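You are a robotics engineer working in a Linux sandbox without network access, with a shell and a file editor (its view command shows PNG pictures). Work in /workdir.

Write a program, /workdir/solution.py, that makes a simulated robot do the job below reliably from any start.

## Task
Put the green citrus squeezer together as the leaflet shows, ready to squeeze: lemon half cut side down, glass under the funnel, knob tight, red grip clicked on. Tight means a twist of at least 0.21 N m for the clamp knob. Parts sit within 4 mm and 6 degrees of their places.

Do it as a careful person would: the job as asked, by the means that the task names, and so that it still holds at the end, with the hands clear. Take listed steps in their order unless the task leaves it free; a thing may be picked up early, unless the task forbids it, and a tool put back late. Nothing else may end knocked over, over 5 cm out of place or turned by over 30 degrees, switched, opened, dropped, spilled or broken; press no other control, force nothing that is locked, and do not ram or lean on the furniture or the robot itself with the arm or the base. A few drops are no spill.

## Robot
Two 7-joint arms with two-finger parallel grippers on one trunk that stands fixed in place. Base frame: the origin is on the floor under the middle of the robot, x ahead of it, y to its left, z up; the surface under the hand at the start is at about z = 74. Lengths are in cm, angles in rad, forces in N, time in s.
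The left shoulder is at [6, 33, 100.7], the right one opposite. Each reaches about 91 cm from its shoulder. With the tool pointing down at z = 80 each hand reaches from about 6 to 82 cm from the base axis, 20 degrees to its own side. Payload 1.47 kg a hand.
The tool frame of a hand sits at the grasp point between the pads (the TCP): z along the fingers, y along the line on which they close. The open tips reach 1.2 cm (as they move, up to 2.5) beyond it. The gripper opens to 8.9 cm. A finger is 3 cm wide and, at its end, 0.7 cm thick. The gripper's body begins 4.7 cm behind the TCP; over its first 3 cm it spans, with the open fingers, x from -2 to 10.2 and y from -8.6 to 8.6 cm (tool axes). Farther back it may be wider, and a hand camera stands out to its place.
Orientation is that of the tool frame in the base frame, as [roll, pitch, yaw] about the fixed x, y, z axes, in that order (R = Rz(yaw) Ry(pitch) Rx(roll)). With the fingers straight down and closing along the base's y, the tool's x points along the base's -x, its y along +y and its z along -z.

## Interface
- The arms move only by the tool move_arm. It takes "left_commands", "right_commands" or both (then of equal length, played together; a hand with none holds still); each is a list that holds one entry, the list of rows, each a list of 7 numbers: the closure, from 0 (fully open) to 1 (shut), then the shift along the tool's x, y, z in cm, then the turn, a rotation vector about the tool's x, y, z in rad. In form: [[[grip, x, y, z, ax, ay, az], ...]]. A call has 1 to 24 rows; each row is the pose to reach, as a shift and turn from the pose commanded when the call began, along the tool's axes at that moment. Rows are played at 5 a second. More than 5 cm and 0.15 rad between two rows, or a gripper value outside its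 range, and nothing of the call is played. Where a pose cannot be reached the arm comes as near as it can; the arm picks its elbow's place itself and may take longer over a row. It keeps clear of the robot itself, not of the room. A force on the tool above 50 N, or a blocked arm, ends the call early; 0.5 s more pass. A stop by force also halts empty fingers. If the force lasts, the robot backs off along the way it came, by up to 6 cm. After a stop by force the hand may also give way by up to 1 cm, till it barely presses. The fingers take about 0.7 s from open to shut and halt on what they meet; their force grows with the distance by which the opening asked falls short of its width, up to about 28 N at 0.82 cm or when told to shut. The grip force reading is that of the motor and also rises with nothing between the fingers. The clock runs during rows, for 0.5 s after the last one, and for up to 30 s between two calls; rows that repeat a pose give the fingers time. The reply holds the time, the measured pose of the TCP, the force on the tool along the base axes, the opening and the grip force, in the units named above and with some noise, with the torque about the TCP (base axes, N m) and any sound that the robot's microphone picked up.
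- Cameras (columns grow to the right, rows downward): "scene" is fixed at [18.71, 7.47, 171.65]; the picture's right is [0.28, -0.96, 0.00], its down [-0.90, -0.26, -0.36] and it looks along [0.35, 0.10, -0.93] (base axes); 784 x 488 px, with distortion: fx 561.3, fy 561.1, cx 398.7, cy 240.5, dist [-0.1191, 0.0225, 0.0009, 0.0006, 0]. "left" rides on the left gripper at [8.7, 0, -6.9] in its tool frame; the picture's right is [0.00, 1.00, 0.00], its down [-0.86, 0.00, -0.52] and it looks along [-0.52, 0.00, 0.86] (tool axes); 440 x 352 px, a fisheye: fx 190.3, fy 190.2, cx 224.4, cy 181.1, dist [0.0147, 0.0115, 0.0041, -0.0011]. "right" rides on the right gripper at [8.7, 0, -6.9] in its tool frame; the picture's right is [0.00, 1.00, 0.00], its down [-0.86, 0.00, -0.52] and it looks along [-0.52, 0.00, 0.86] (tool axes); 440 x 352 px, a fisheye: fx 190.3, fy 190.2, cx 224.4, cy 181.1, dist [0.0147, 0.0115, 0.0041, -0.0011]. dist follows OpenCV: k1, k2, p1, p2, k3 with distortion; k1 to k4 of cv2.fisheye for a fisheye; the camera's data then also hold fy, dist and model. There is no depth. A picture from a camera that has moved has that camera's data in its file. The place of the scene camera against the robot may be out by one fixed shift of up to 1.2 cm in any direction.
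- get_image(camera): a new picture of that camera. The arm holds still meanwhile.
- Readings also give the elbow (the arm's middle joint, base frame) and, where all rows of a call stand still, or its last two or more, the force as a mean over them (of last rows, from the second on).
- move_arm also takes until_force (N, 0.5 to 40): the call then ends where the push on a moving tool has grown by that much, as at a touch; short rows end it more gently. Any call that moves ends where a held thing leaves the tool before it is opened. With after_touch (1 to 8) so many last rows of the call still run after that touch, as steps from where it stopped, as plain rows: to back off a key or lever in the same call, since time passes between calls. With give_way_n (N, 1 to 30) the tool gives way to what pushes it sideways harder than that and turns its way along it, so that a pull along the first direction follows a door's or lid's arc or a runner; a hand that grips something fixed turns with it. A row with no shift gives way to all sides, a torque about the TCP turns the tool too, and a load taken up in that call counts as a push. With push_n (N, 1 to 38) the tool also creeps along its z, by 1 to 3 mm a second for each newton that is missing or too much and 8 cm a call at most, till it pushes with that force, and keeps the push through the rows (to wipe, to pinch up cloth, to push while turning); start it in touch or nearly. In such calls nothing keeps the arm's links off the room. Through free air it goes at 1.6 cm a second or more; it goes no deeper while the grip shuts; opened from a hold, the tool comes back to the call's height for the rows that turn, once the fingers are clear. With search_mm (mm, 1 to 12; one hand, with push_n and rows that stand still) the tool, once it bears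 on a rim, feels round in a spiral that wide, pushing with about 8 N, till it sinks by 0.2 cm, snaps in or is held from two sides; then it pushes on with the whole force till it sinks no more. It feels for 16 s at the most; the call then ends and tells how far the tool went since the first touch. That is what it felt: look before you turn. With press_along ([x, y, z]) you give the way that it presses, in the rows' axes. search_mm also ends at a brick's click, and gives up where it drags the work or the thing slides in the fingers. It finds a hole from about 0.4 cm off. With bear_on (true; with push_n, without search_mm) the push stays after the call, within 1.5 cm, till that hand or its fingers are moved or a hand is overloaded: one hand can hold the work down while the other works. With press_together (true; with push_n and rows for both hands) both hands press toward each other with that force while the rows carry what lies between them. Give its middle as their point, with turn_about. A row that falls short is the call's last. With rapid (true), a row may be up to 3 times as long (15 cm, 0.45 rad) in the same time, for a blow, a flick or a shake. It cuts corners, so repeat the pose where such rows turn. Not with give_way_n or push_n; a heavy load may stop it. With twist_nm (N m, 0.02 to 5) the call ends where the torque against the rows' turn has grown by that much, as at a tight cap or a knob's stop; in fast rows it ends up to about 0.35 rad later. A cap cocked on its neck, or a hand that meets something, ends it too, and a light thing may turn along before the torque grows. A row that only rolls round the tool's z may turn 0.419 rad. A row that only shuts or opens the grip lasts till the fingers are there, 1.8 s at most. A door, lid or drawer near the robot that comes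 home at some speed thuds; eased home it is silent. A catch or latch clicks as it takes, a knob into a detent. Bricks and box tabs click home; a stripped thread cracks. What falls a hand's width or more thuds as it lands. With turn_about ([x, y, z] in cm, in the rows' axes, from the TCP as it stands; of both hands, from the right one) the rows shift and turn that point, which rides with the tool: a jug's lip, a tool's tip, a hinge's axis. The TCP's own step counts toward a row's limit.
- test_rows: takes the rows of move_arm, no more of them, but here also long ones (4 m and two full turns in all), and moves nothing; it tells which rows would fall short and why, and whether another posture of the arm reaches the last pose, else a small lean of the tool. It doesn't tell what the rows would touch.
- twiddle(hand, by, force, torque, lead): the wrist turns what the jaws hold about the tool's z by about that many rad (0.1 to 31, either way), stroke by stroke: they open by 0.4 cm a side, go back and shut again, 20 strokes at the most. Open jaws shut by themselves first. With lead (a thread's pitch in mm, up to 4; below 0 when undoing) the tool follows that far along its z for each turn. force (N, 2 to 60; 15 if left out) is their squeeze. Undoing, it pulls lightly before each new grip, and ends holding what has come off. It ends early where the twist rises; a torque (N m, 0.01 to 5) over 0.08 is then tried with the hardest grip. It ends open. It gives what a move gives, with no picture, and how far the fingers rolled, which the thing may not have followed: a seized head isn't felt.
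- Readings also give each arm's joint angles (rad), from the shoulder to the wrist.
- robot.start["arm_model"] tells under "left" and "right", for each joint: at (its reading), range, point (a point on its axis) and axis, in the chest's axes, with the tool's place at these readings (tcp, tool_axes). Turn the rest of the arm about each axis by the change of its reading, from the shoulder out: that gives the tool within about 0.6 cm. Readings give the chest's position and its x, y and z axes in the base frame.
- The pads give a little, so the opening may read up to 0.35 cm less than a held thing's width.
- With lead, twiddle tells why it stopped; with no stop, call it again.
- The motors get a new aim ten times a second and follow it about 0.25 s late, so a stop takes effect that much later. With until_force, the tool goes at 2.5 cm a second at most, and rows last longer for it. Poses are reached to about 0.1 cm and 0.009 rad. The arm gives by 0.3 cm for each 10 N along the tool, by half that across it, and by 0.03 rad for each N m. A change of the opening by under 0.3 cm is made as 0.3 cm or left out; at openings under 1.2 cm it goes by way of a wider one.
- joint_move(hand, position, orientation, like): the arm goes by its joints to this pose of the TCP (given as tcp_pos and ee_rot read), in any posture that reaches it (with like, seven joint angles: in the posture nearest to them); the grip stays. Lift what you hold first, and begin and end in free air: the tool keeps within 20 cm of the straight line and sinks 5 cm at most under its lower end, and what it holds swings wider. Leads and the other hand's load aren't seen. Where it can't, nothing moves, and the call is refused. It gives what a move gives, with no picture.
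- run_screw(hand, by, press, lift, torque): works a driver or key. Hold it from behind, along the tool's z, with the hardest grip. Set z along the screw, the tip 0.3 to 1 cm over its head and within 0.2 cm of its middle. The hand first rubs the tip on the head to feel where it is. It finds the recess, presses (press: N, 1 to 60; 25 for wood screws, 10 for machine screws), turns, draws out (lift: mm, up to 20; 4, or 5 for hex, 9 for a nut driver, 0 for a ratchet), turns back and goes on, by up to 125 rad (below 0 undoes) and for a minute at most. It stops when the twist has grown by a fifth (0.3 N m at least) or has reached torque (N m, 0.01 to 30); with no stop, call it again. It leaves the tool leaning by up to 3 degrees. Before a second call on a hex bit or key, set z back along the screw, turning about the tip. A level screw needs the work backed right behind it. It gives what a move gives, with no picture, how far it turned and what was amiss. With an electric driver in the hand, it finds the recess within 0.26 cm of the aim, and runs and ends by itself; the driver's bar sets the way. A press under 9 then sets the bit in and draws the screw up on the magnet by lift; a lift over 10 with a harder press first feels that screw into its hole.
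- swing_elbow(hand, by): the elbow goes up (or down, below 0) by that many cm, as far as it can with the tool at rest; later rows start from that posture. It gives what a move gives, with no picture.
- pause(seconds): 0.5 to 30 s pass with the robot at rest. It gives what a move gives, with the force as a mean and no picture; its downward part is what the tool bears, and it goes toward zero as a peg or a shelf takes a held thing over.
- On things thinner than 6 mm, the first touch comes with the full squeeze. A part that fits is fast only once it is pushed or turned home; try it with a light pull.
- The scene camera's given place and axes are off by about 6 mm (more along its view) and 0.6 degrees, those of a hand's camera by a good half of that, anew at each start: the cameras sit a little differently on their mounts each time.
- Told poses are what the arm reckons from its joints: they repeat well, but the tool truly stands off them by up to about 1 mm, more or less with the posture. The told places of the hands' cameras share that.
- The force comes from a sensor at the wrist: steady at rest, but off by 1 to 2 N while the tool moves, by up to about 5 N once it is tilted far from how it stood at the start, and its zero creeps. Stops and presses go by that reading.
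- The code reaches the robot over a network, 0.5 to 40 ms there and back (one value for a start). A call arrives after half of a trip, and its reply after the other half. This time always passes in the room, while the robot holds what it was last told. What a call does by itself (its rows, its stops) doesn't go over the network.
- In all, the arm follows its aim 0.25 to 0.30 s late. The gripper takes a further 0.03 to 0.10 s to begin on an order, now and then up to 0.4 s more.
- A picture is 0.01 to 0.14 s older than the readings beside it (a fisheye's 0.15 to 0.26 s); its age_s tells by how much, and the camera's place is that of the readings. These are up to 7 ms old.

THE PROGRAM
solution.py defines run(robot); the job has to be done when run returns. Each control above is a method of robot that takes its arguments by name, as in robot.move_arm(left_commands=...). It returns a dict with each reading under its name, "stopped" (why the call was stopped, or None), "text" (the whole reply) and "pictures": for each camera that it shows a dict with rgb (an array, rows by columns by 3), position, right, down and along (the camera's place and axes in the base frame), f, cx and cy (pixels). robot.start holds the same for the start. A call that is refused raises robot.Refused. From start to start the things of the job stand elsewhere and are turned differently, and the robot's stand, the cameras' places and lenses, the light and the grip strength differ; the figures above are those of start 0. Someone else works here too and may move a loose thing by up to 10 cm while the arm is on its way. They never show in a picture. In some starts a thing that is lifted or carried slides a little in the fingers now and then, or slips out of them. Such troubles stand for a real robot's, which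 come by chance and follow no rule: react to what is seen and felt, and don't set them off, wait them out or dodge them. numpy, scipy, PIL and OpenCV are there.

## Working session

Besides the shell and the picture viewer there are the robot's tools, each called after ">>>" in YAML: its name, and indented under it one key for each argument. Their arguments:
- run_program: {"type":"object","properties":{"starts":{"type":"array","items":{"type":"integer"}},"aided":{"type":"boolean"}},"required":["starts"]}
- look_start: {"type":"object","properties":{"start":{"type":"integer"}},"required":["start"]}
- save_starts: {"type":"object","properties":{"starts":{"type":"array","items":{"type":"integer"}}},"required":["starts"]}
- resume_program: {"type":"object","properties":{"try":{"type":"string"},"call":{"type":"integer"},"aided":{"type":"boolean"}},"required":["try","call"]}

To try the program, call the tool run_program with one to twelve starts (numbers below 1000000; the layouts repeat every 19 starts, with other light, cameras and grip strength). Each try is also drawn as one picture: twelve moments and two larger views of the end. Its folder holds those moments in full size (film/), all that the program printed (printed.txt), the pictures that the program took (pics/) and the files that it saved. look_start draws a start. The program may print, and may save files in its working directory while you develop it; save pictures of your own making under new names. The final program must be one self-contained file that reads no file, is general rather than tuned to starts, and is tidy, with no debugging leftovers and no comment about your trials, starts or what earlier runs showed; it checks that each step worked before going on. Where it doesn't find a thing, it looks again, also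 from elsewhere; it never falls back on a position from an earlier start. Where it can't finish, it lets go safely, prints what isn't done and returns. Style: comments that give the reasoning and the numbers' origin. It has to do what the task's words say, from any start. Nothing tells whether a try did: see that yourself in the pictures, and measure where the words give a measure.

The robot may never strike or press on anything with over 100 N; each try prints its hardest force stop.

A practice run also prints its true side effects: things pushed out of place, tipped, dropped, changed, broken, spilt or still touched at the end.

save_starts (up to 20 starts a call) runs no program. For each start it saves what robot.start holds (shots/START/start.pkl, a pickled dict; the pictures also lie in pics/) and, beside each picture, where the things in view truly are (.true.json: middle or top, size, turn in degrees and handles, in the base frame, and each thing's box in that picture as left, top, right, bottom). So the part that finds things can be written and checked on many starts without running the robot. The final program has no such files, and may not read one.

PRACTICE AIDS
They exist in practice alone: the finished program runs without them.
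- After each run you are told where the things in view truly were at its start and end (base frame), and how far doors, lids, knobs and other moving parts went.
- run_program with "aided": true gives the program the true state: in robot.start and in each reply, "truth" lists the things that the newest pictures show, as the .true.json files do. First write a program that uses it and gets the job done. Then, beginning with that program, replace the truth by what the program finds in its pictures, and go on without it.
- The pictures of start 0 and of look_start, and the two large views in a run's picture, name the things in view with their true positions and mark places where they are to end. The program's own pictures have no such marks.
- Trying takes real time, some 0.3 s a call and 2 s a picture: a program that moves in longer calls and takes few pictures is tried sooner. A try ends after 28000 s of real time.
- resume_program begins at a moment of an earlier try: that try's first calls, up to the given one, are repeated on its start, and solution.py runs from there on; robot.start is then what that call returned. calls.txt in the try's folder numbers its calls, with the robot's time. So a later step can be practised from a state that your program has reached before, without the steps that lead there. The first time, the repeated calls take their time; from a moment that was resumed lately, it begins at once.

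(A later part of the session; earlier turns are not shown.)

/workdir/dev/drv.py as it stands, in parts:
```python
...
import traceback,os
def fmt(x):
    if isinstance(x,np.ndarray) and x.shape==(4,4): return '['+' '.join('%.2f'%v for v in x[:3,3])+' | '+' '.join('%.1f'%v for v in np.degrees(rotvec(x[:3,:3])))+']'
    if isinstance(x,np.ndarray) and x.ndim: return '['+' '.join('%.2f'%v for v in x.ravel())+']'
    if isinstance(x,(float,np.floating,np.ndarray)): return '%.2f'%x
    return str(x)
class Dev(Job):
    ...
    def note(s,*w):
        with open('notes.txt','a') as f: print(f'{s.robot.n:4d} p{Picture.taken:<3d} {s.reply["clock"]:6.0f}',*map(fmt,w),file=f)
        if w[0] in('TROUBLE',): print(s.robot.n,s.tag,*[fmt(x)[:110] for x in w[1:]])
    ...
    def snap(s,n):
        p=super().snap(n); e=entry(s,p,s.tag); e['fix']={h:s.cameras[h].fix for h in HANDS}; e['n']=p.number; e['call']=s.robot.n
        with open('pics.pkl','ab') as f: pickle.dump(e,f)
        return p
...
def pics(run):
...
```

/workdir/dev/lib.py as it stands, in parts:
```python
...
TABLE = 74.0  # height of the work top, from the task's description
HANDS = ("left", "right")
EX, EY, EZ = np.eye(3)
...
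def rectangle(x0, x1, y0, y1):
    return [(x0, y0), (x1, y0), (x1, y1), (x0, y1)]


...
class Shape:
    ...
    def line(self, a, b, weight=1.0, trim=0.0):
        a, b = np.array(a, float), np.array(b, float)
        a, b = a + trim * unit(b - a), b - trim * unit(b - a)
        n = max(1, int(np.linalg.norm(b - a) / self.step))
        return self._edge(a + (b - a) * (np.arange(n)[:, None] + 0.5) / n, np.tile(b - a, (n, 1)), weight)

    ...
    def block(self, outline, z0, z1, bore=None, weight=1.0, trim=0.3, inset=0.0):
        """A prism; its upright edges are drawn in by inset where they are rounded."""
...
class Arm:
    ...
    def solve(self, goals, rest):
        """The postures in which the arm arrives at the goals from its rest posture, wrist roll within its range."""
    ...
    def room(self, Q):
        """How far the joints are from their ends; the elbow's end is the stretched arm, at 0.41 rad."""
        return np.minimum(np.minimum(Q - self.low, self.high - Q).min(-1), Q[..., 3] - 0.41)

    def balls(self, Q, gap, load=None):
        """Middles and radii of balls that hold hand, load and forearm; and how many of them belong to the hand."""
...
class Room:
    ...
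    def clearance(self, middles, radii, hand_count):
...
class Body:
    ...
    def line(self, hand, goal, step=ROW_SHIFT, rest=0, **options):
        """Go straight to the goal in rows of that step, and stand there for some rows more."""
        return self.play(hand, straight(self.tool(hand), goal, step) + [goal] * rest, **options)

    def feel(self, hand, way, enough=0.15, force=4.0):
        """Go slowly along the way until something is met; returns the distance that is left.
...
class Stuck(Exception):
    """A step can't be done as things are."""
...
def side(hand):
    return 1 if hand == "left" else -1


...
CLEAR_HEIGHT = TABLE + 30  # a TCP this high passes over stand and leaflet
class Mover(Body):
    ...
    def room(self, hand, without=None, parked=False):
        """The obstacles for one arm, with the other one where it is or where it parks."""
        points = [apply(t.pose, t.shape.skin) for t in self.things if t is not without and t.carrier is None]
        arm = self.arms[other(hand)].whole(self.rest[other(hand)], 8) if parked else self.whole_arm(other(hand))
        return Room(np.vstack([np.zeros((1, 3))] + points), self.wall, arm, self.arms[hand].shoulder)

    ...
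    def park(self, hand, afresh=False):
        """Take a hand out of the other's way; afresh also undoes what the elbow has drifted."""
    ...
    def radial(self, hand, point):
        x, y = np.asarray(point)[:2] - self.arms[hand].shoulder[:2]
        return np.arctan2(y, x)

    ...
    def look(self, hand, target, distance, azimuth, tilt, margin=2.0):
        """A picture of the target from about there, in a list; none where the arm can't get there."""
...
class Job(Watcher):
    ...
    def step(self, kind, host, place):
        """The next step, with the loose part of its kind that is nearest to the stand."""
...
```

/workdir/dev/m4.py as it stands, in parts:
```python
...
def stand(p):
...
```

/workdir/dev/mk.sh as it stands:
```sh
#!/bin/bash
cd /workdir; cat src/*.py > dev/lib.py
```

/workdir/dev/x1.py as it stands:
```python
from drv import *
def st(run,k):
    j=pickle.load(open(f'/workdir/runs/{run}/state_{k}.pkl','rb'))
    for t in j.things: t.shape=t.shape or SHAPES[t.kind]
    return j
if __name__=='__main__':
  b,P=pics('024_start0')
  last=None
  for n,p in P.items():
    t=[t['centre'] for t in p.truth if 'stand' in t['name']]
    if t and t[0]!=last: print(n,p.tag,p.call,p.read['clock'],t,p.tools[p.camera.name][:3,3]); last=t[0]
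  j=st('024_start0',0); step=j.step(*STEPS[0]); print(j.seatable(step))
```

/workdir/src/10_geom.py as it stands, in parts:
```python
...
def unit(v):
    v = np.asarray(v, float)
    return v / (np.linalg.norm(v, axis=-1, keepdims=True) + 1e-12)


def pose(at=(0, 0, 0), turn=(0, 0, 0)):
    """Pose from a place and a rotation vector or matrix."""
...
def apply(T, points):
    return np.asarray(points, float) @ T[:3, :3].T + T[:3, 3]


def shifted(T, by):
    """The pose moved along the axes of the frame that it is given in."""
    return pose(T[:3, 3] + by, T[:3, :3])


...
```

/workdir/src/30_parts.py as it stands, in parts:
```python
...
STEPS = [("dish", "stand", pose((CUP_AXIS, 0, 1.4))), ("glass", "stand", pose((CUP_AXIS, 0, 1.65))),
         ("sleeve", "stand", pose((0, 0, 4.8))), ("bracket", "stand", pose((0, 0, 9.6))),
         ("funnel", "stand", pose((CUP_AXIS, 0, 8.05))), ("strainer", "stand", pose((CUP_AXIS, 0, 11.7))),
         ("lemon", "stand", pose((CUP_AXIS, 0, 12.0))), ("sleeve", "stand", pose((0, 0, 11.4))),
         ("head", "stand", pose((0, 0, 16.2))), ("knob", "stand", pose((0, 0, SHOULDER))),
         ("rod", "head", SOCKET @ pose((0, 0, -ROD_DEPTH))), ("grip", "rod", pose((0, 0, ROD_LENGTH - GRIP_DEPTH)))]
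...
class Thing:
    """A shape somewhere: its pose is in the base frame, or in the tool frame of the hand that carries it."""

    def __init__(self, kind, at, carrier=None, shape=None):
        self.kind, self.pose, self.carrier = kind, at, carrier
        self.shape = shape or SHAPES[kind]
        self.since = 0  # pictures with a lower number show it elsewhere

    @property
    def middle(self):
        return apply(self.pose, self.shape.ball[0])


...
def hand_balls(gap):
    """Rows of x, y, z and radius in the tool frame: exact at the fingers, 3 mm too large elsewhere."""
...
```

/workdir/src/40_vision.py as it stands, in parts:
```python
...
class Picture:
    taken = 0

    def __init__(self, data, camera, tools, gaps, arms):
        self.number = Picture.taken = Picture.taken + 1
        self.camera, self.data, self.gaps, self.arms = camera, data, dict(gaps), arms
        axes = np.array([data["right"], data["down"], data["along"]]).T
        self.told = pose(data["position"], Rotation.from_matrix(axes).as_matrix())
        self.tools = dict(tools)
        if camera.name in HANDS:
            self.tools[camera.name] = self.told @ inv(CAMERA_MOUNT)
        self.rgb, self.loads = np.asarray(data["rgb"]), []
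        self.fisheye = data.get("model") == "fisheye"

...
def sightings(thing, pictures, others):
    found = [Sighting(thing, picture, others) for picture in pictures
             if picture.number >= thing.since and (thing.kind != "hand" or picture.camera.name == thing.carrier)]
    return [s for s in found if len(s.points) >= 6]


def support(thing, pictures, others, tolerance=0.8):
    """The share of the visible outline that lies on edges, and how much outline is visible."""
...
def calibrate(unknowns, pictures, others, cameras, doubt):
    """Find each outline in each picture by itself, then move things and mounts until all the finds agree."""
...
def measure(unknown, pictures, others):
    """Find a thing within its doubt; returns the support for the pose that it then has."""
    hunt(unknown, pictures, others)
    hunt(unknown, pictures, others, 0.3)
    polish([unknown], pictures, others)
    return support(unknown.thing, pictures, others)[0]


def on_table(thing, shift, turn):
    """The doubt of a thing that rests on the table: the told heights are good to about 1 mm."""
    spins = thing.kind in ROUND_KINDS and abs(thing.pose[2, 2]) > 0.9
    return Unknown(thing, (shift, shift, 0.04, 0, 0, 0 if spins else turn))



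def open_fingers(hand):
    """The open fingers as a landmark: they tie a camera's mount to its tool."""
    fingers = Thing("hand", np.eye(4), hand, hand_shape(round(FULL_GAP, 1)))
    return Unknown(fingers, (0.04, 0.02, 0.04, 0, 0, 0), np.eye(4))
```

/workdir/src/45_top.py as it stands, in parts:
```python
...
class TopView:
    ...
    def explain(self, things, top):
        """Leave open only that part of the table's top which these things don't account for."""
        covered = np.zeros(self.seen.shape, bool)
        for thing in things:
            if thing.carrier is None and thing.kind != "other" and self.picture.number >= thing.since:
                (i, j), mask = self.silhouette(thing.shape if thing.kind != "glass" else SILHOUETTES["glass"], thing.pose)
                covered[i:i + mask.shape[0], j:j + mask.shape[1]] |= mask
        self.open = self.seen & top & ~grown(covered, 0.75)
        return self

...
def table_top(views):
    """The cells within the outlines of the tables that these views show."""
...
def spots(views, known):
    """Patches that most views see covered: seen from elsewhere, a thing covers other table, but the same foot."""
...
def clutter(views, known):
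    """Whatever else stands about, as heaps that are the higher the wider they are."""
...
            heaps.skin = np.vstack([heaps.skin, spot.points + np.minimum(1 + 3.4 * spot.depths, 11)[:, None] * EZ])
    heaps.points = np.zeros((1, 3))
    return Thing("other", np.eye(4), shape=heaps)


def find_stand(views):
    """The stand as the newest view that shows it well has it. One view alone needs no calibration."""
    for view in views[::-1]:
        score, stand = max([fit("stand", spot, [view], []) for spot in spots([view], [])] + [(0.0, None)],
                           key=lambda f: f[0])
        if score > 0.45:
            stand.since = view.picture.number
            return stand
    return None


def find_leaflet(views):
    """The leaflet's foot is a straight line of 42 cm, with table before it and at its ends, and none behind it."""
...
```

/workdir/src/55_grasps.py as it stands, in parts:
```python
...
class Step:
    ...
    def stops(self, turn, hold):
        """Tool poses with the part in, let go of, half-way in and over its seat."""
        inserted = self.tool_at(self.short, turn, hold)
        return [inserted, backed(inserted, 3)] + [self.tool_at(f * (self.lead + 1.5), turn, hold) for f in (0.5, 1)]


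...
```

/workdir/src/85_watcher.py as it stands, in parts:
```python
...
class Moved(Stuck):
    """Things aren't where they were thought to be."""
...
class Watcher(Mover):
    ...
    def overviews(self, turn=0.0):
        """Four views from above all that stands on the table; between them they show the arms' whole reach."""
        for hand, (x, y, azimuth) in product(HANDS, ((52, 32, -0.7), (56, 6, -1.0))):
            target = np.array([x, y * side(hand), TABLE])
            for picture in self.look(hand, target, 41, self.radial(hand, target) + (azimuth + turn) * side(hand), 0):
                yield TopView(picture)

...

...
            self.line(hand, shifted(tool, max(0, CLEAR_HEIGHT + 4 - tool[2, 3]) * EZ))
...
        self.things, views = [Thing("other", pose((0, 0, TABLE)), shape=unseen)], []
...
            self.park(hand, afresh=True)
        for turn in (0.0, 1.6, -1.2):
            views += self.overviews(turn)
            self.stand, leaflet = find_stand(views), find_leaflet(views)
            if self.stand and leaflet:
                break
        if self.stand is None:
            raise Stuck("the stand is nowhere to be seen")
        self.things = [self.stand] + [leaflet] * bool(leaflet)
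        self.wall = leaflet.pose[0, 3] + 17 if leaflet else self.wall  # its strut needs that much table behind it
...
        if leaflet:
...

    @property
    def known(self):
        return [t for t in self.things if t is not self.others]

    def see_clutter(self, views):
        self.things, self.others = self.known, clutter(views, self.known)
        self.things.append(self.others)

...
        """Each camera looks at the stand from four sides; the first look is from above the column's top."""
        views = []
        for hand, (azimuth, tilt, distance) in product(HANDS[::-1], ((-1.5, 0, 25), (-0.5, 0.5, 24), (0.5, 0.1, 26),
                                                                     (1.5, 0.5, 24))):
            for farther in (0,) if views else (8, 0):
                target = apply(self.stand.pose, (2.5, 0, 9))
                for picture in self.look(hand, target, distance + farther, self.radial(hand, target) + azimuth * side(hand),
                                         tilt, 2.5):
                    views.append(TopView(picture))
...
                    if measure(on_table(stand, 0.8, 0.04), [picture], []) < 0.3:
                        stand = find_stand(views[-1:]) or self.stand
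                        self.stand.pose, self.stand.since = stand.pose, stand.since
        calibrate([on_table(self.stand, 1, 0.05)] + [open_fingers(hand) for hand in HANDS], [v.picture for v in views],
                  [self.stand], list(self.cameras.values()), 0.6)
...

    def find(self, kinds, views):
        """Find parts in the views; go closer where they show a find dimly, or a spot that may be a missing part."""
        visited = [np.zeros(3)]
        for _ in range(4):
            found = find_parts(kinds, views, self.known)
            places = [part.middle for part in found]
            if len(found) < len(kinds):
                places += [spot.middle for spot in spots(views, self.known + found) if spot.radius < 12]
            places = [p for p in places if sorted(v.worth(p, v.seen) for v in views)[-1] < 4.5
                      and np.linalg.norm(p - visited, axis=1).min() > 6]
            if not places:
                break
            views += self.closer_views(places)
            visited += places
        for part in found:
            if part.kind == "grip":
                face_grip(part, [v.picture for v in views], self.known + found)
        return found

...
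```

```bash
cd /workdir/dev; cat > x2.py <<'E'
from x1 import *
j=st('024_start0',0); step=j.step(*STEPS[0])
h='left'; arm=j.arms[h]; room=j.room(h,step.part,parked=True)
for g in GRASPS['dish']:
  S=np.array([step.stops(t,g.at) for t in ROUND]); C=[]
  for k in range(4):
    Q,e=arm.solve(S[:,k],j.rest[h]); C.append(room.clearance(*arm.balls(Q,6.9)))
  C=np.array(C); i=C.min(0).argmax(); Q,e=arm.solve(S[i:i+1,0],j.rest[h]); m,r,_=arm.balls(Q,6.9); d,ix=room.tree.query(m[0]); k=(d-r).argmin()
  print(i,C[:,i].round(2),k,hand_balls(6.9)[k] if k<len(hand_balls(6.9)) else '',apply(inv(j.stand.pose),room.tree.data[ix[k]]).round(1))
E
python x2.py
```

```text
17 [-0.99 -0.47 -1.   -1.  ] 16 [ 0.    -6.06  -4.127  1.3  ] [-0.  -0.7  8.2]
16 [-1.41 -1.15 -1.2  -0.97] 39 [ 0.   2.8 -7.3  2.8] [ 8.3 -1.8 10.6]
12 [-1.17 -0.74 -0.96 -0.74] 18 [ 0.  -2.8 -7.3  2.8] [ 7.6  2.7 10.3]
2 [-1.17 -1.22 -0.95 -0.88] 43 [-1.2 -2.  -6.   1.4] [ 7.6 -1.5 10.1]
4 [-1.17 -1.18 -1.17 -1.17] 40 [  0.    2.1 -10.    3.5] [ 0.7 -0.7 14. ]
5 [-0.99 -0.47 -1.   -1.  ] 37 [ 0.     6.06  -4.127  1.3  ] [-0.  -0.7  8.2]
6 [-0.73 -0.42 -0.75 -0.89] 42 [-1.2 -4.  -6.   1.4] [10.3 -2.2 10.3]
6 [-0.8  -0.47 -1.   -1.04] 15 [ 0.6   -4.45  -2.827  1.2  ] [10.7 -3.5  6. ]
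```

```bash
cd /workdir/dev; sed -i "s/024_start0/024_start2/" x2.py; python x2.py; grep -v '>>' ../runs/024_start2/notes.txt | head -30
```

```text
21 [-2.03 -0.62 -1.55 -1.22] 18 [ 0.  -2.8 -7.3  2.8] [ 6.9 -3.7 10.9]
18 [-2.44 -1.1  -1.55 -0.96] 18 [ 0.  -2.8 -7.3  2.8] [ 3.4 -1.9 10.9]
14 [-2.55 -0.96 -1.67 -0.95] 18 [ 0.  -2.8 -7.3  2.8] [ 4.9  2.3 10.9]
12 [-2.42 -0.89 -1.54 -1.06] 18 [ 0.  -2.8 -7.3  2.8] [ 7.3  2.9 10.9]
10 [-2.48 -0.86 -1.6  -0.9 ] 18 [ 0.  -2.8 -7.3  2.8] [ 9.8  1.2 10.9]
9 [-2.03 -0.62 -1.55 -1.22] 39 [ 0.   2.8 -7.3  2.8] [ 6.9 -3.7 10.9]
9 [-1.49 -0.59 -1.34 -0.96] 39 [ 0.   2.8 -7.3  2.8] [ 7.5 -3.9 10.4]
12 [-1.09 -0.58 -1.15 -0.96] 39 [ 0.   2.8 -7.3  2.8] [10.3 -2.3  9.3]
  66 p23     175 found stand leaflet dish sleeve lemon grip strainer knob funnel sleeve head bracket glass rod other
  66 p23     175 == state 0 call 66 cpu 55
  68 p23     209 reach dish left 2 28 [42.40 33.70 83.02] tilt 0.19
  69 p24     209 hover dish 0.66 [0.00 -0.01 -0.01 | 0.0 -0.0 -0.0]
  69 p24     209        true-mine [-0.08 -0.11 -0.04] yaw 82.0 tilt 0
  69 p24     209   near stand 0.82 154.95
  69 p24     209   near bracket 0.80 275.63
  69 p24     209   near glass 0.50 46.78
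  73 p24     215 closed dish 5.93 28.20
  75 p25     216 first [0.03 0.02 -0.07 | 0.2 0.3 -0.0]
  77 p26     218 hold 0.59 0.61 [0.05 -0.02 -0.07 | -0.3 0.6 0.0] 0.10
  77 p26     218        true-mine [-0.03 0.02 -0.08] yaw 82.0 tilt 0
  83 p26     238 TROUBLE no hand gets at the dish None []
  86 p26     254 reach dish left 2 28 [43.98 33.96 82.87] tilt 0.24
  87 p27     254 hover dish 0.68 [0.04 0.01 0.01 | -0.0 0.0 -0.0]
  87 p27     254        true-mine [-0.00 -0.07 0.04] yaw -155.0 tilt 0
  87 p27     254   near stand 0.87 125.14
  87 p27     254   near bracket 0.82 291.09
  87 p27     254   near glass 0.48 46.44
  91 p27     260 closed dish 5.97 27.90
  93 p28     261 first [-0.05 -0.01 -0.06 | 0.1 -0.2 -0.0]
  95 p29     262 hold 0.57 0.58 [0.06 -0.01 -0.07 | -0.1 0.1 -0.0] 0.09
  95 p29     262        true-mine [0.05 0.01 0.04] yaw -155.0 tilt 0
 101 p29     283 TROUBLE no hand gets at the dish None []
 104 p29     299 reach dish left 2 28 [44.06 34.03 82.99] tilt 0.27
 105 p30     299 hover dish 0.68 [0.07 -0.06 0.02 | -0.0 0.0 0.0]
 105 p30     299        true-mine [-0.06 -0.01 0.03] yaw -35.0 tilt 0
 105 p30     299   near stand 0.86 124.01
 105 p30     299   near bracket 0.80 290.64
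 105 p30     299   near glass 0.44 43.71
```

```bash
cd /workdir; cat > dev/ed.py <<'E'
def edit(p,pairs):
    p='/workdir/'+p; s=open(p).read()
    for a,b in pairs:
        if isinstance(a,tuple):
            i=s.index(a[0]); k=s.index(a[1],i) if a[1] else len(s); s=s[:i]+b+s[k:]
        else:
            assert s.count(a)==1,(p,s.count(a),a); s=s.replace(a,b)
    open(p,'w').write(s)
E
cd dev; python - <<'E'
from ed import *
edit('src/30_parts.py',[('        self.since = 0  # pictures with a lower number show it elsewhere\n','')])
edit('src/40_vision.py',[('''    taken = 0

    def __init__(self, data, camera, tools, gaps, arms):
        self.number = Picture.taken = Picture.taken + 1
''','''    def __init__(self, data, camera, tools, gaps, arms):
'''),('if picture.number >= thing.since and (thing.kind != "hand" or picture.camera.name == thing.carrier)]','if thing.kind != "hand" or picture.camera.name == thing.carrier]')])
edit('src/45_top.py',[(' and self.picture.number >= thing.since:',':'),('            stand.since = view.picture.number\n',''),
('''    heaps = Shape()
    for spot in spots(views, known):
        if spot.solid:
            heaps.skin''','''    heaps, skins = Shape(), cKDTree(np.vstack([apply(t.pose, t.shape.skin)[:, :2] for t in known]))
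    for spot in spots(views, known):
        if spot.solid and np.median(skins.query(spot.points[:, :2])[0]) > 2:  # nearer than that it is a thing's shadow
            heaps.skin''')])
edit('src/85_watcher.py',[(('    def survey(self):','    @property'),'''    def survey(self):
        """Find stand and leaflet from above, learn on the stand how the cameras sit, then find the parts."""
        for hand in HANDS:
            self.line(hand, shifted(self.tool(hand), max(0, CLEAR_HEIGHT + 4 - self.tool(hand)[2, 3]) * EZ))
        for turn in (0.0, 0.0, 1.6, -1.2):
            try:
                views = self.find_landmarks(turn)
                views += self.learn_mounts()
                break
            except Stuck as trouble:
                self.note("TROUBLE", str(trouble))
                self.rise()
        else:
            raise Stuck("the stand wasn't found")
        for leaflet in (t for t in self.things if t.kind == "leaflet"):
            measure(on_table(leaflet, 0.7, 0.02), [v.picture for v in views], [self.stand])
        self.things += self.find([kind for kind, _, _ in STEPS], views)
        self.see_clutter(views)
        self.top = table_top(views)

    def rise(self):
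        """Take the hands up over everything, feeling their way, as what stands near them isn't known."""
        for hand in HANDS:
            if self.tool(hand)[2, 3] < CLEAR_HEIGHT - 1:
                self.feel(hand, (CLEAR_HEIGHT - self.tool(hand)[2, 3]) * unit(EZ - 0.3 * self.tool(hand)[:3, 2]), force=6)

    def find_landmarks(self, turn):
        unseen = Shape(1, 3).block(rectangle(30, 100, -50, 70), 0, 25, weight=0)
        self.things = [Thing("other", pose((0, 0, TABLE)), shape=unseen)]
        for hand in HANDS:
            self.park(hand, afresh=True)
        views = list(self.overviews(turn))
        self.stand, leaflet = views and find_stand(views), views and find_leaflet(views)
        if not self.stand or not leaflet:
            raise Stuck("stand and leaflet aren't both in sight")
        for view in views:
            self.expect_stand(view.picture)
        self.things, self.others = [self.stand, leaflet], None
        self.wall = leaflet.pose[0, 3] + 17  # its strut needs that much table behind it
        self.see_clutter(views)
        return views

    def expect_stand(self, picture):
        """Before the mounts are known a picture may show the stand 1.5 cm off; beyond that it has been moved."""
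        stand = Thing("stand", self.stand.pose)
        if measure(on_table(stand, 0.8, 0.04), [picture], []) < 0.3 and support(stand, [picture], [])[1] > 60:
            raise Moved([self.stand])

'''),
(('    def learn_mounts(self):','    def find(self, kinds'),'''    def learn_mounts(self):
        """Each camera looks at the stand from four sides."""
        pictures, target = [], apply(self.stand.pose, (2.5, 0, 9))
        for hand, (azimuth, tilt) in product(HANDS[::-1], ((-1.5, 0), (-0.5, 0.5), (0.5, 0.1), (1.5, 0.5))):
            for picture in self.look(hand, target, 25, self.radial(hand, target) + azimuth * side(hand), tilt, 2.5):
                self.expect_stand(picture)
                pictures.append(picture)
        for camera in self.cameras.values():
            camera.fix = np.eye(4)
        calibrate([on_table(self.stand, 1, 0.05)] + [open_fingers(hand) for hand in HANDS], pictures, [self.stand],
                  list(self.cameras.values()), 0.6)
        agreeing = [p.camera.name for p in pictures if support(self.stand, [p], [])[0] > 0.42]
        self.note("calibrated", np.array([support(self.stand, [p], [])[0] for p in pictures]))
        if len(agreeing) < len(pictures) or min(map(agreeing.count, HANDS)) < 2:
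            raise Stuck("the views of the stand don't agree")
        return [TopView(picture) for picture in pictures]

'''),
('''        for hand in HANDS:
            tool = self.tool(hand)
            self.feel(hand, max(0.5, CLEAR_HEIGHT - tool[2, 3]) * unit(EZ - 0.5 * EX), force=6)
''','''        self.rise()
'''),
('''        self.things += self.find([kind for kind, _, _ in STEPS], views)''','''        self.things += self.find([kind for kind, _, _ in STEPS], views)'''),
('''                views = self.find_landmarks(turn)
                views += self.learn_mounts()
''','''                overviews, closer = self.find_landmarks(turn), self.learn_mounts()
                views = [TopView(view.picture) for view in overviews] + closer  # laid out anew with the true mounts
''')])
edit('dev/drv.py',[("p=super().snap(n); e=","p=super().snap(n); p.number=Picture.taken=Picture.taken+1; e="),("def fmt(x):","Picture.taken=0\ndef fmt(x):")])
E
./mk.sh; python -c "import drv"; cat > mv.py <<'E'
from drv import *
import glob
for d in sorted(glob.glob(f'/workdir/runs/{sys.argv[1]}*')):
    run=os.path.basename(d); b,P=pics(run); last={}; prev=None
    for n,p in P.items():
        for t in p.truth or []:
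            k=NAMES.get(t['name'])
            if k and k!='sleeve':
                if k in last and k not in p.tag and k not in last[k][2] and np.linalg.norm(np.subtract(last[k][0],t['centre']))>1.5 and not any(k in q.tag for m,q in P.items() if last[k][1]<=m<=n):
                    h=p.camera.name; print(run,k,'p',last[k][1],n,p.tag,'clock',p.read['clock'],last[k][0],t['centre'],'tcp',prev.tools[h][:3,3].round(0),p.tools[h][:3,3].round(0))
                last[k]=(t['centre'],n,p.tag)
        prev=p
E
```

```text
(no output)
```

>>> run_program:
  starts: [0,2]
  aided: true

```text
start 0: the program ran to its end; ended at 1002 s after 558 calls; force stops 0; side effects: none; picture: runs/025_start0/film.png
truly, at the start (base frame, cm): squeezer stand middle [57.6, 10.0, 85.8], turned -87.0 degrees; drip dish middle [40.8, 22.4, 74.7], turned 119.0 degrees; juice glass middle [38.8, 44.5, 76.8], turned 64.0 degrees; spacer sleeve middle [66.4, 32.8, 76.4], turned 38.0 degrees; spacer sleeve middle [49.8, 21.1, 76.4], turned -106.0 degrees; funnel bracket middle [52.4, 47.2, 74.9], turned 87.0 degrees; juice funnel middle [57.9, 34.1, 76.2], turned -44.0 degrees; round strainer middle [36.4, -17.1, 74.8], turned 117.0 degrees; small lemon half middle [45.3, -11.2, 75.7], turned 104.0 degrees; squeezer head middle [53.2, -2.5, 78.1], turned -95.0 degrees; lever rod middle [60.6, -15.5, 74.7], turned 69.0 degrees; clamp knob middle [40.6, 2.9, 75.0], turned 63.0 degrees; lever grip middle [66.3, -5.0, 75.2], turned 137.0 degrees
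truly, at the end (base frame, cm): squeezer stand middle [57.6, 10.0, 85.8], turned -87.0 degrees; drip dish middle [56.1, 10.0, 76.1], turned 167.0 degrees; juice glass middle [56.2, 9.9, 78.5], turned 7.0 degrees; funnel bracket middle [57.9, 10.0, 84.5], turned -87.0 degrees; juice funnel middle [56.1, 9.9, 84.4], turned -146.0 degrees; round strainer middle [56.1, 9.8, 86.7], turned -90.0 degrees; small lemon half middle [56.0, 10.0, 87.8], turned 106.0 degrees; squeezer head middle [58.4, 9.4, 94.3], turned -87.0 degrees; lever rod middle [60.0, 7.1, 101.0], turned 92.0 degrees; clamp knob middle [62.3, 10.2, 97.2], turned -42.0 degrees; lever grip middle [62.4, 7.1, 106.8], turned -89.0 degrees; crank knob middle [41.2, 60.5, 75.6], turned -90.0 degrees; crown nut middle [50.2, 60.5, 74.8], turned -90.0 degrees; mill paddle middle [40.2, 71.0, 78.7], turned -90.0 degrees; cup deck middle [55.7, -60.8, 75.7], turned -90.0 degrees; thumb nut middle [50.2, 67.0, 74.6], turned -90.0 degrees
DONE clock 1002.0 cpu 63

start 2: the program ran to its end; ended at 1108 s after 592 calls; force stops 0; side effects: none; picture: runs/025_start2/film.png
truly, at the start (base frame, cm): squeezer stand middle [48.0, 16.0, 85.8], turned 173.0 degrees; drip dish middle [42.3, 33.6, 74.7], turned 82.0 degrees; juice glass middle [57.2, 32.5, 76.8], turned 146.0 degrees; spacer sleeve middle [56.8, -3.9, 76.4], turned 37.0 degrees; spacer sleeve middle [59.2, 15.4, 76.4], turned -3.0 degrees; funnel bracket middle [55.8, 46.1, 74.9], turned -172.0 degrees; juice funnel middle [67.2, 35.0, 76.2], turned -119.0 degrees; round strainer middle [37.2, -1.5, 74.8], turned -174.0 degrees; small lemon half middle [51.1, -14.3, 75.7], turned 2.0 degrees; squeezer head middle [68.2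, 16.9, 78.1], turned -22.0 degrees; lever rod middle [66.5, -8.9, 74.7], turned 123.0 degrees; clamp knob middle [34.3, -11.1, 75.0], turned -89.0 degrees; lever grip middle [61.5, 4.2, 75.2], turned -146.0 degrees
truly, at the end (base frame, cm): squeezer stand middle [48.0, 15.7, 85.8], turned 171.0 degrees; drip dish middle [48.3, 17.2, 76.1], turned -106.0 degrees; juice glass middle [48.3, 17.3, 78.5], turned 92.0 degrees; spacer sleeve middle [47.3, 11.1, 87.8], turned -120.0 degrees; spacer sleeve middle [47.2, 11.1, 81.2], turned -9.0 degrees; funnel bracket middle [47.9, 15.4, 84.5], turned 172.0 degrees; juice funnel middle [48.3, 17.1, 84.4], turned 169.0 degrees; round strainer middle [48.3, 17.2, 86.7], turned 88.0 degrees; small lemon half middle [48.2, 17.0, 87.8], turned -21.0 degrees; squeezer head middle [47.3, 15.0, 94.3], turned 172.0 degrees; lever rod middle [44.7, 13.9, 101.0], turned 132.0 degrees; clamp knob middle [47.3, 11.1, 97.2], turned 97.0 degrees; lever grip middle [44.4, 11.6, 106.8], turned 119.0 degrees; crank knob middle [41.2, 60.5, 75.6], turned -90.0 degrees; crown nut middle [50.2, 60.5, 74.8], turned -90.0 degrees; mill paddle middle [40.2, 71.0, 78.7], turned -90.0 degrees
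214 7sleeve the sleeve not where expected None []
551 11grip the right hand met something on its way None []
552 11grip the grip not where expected None []
559 11grip the grip lies the other way round None []
DONE clock 1108.4 cpu 78
```

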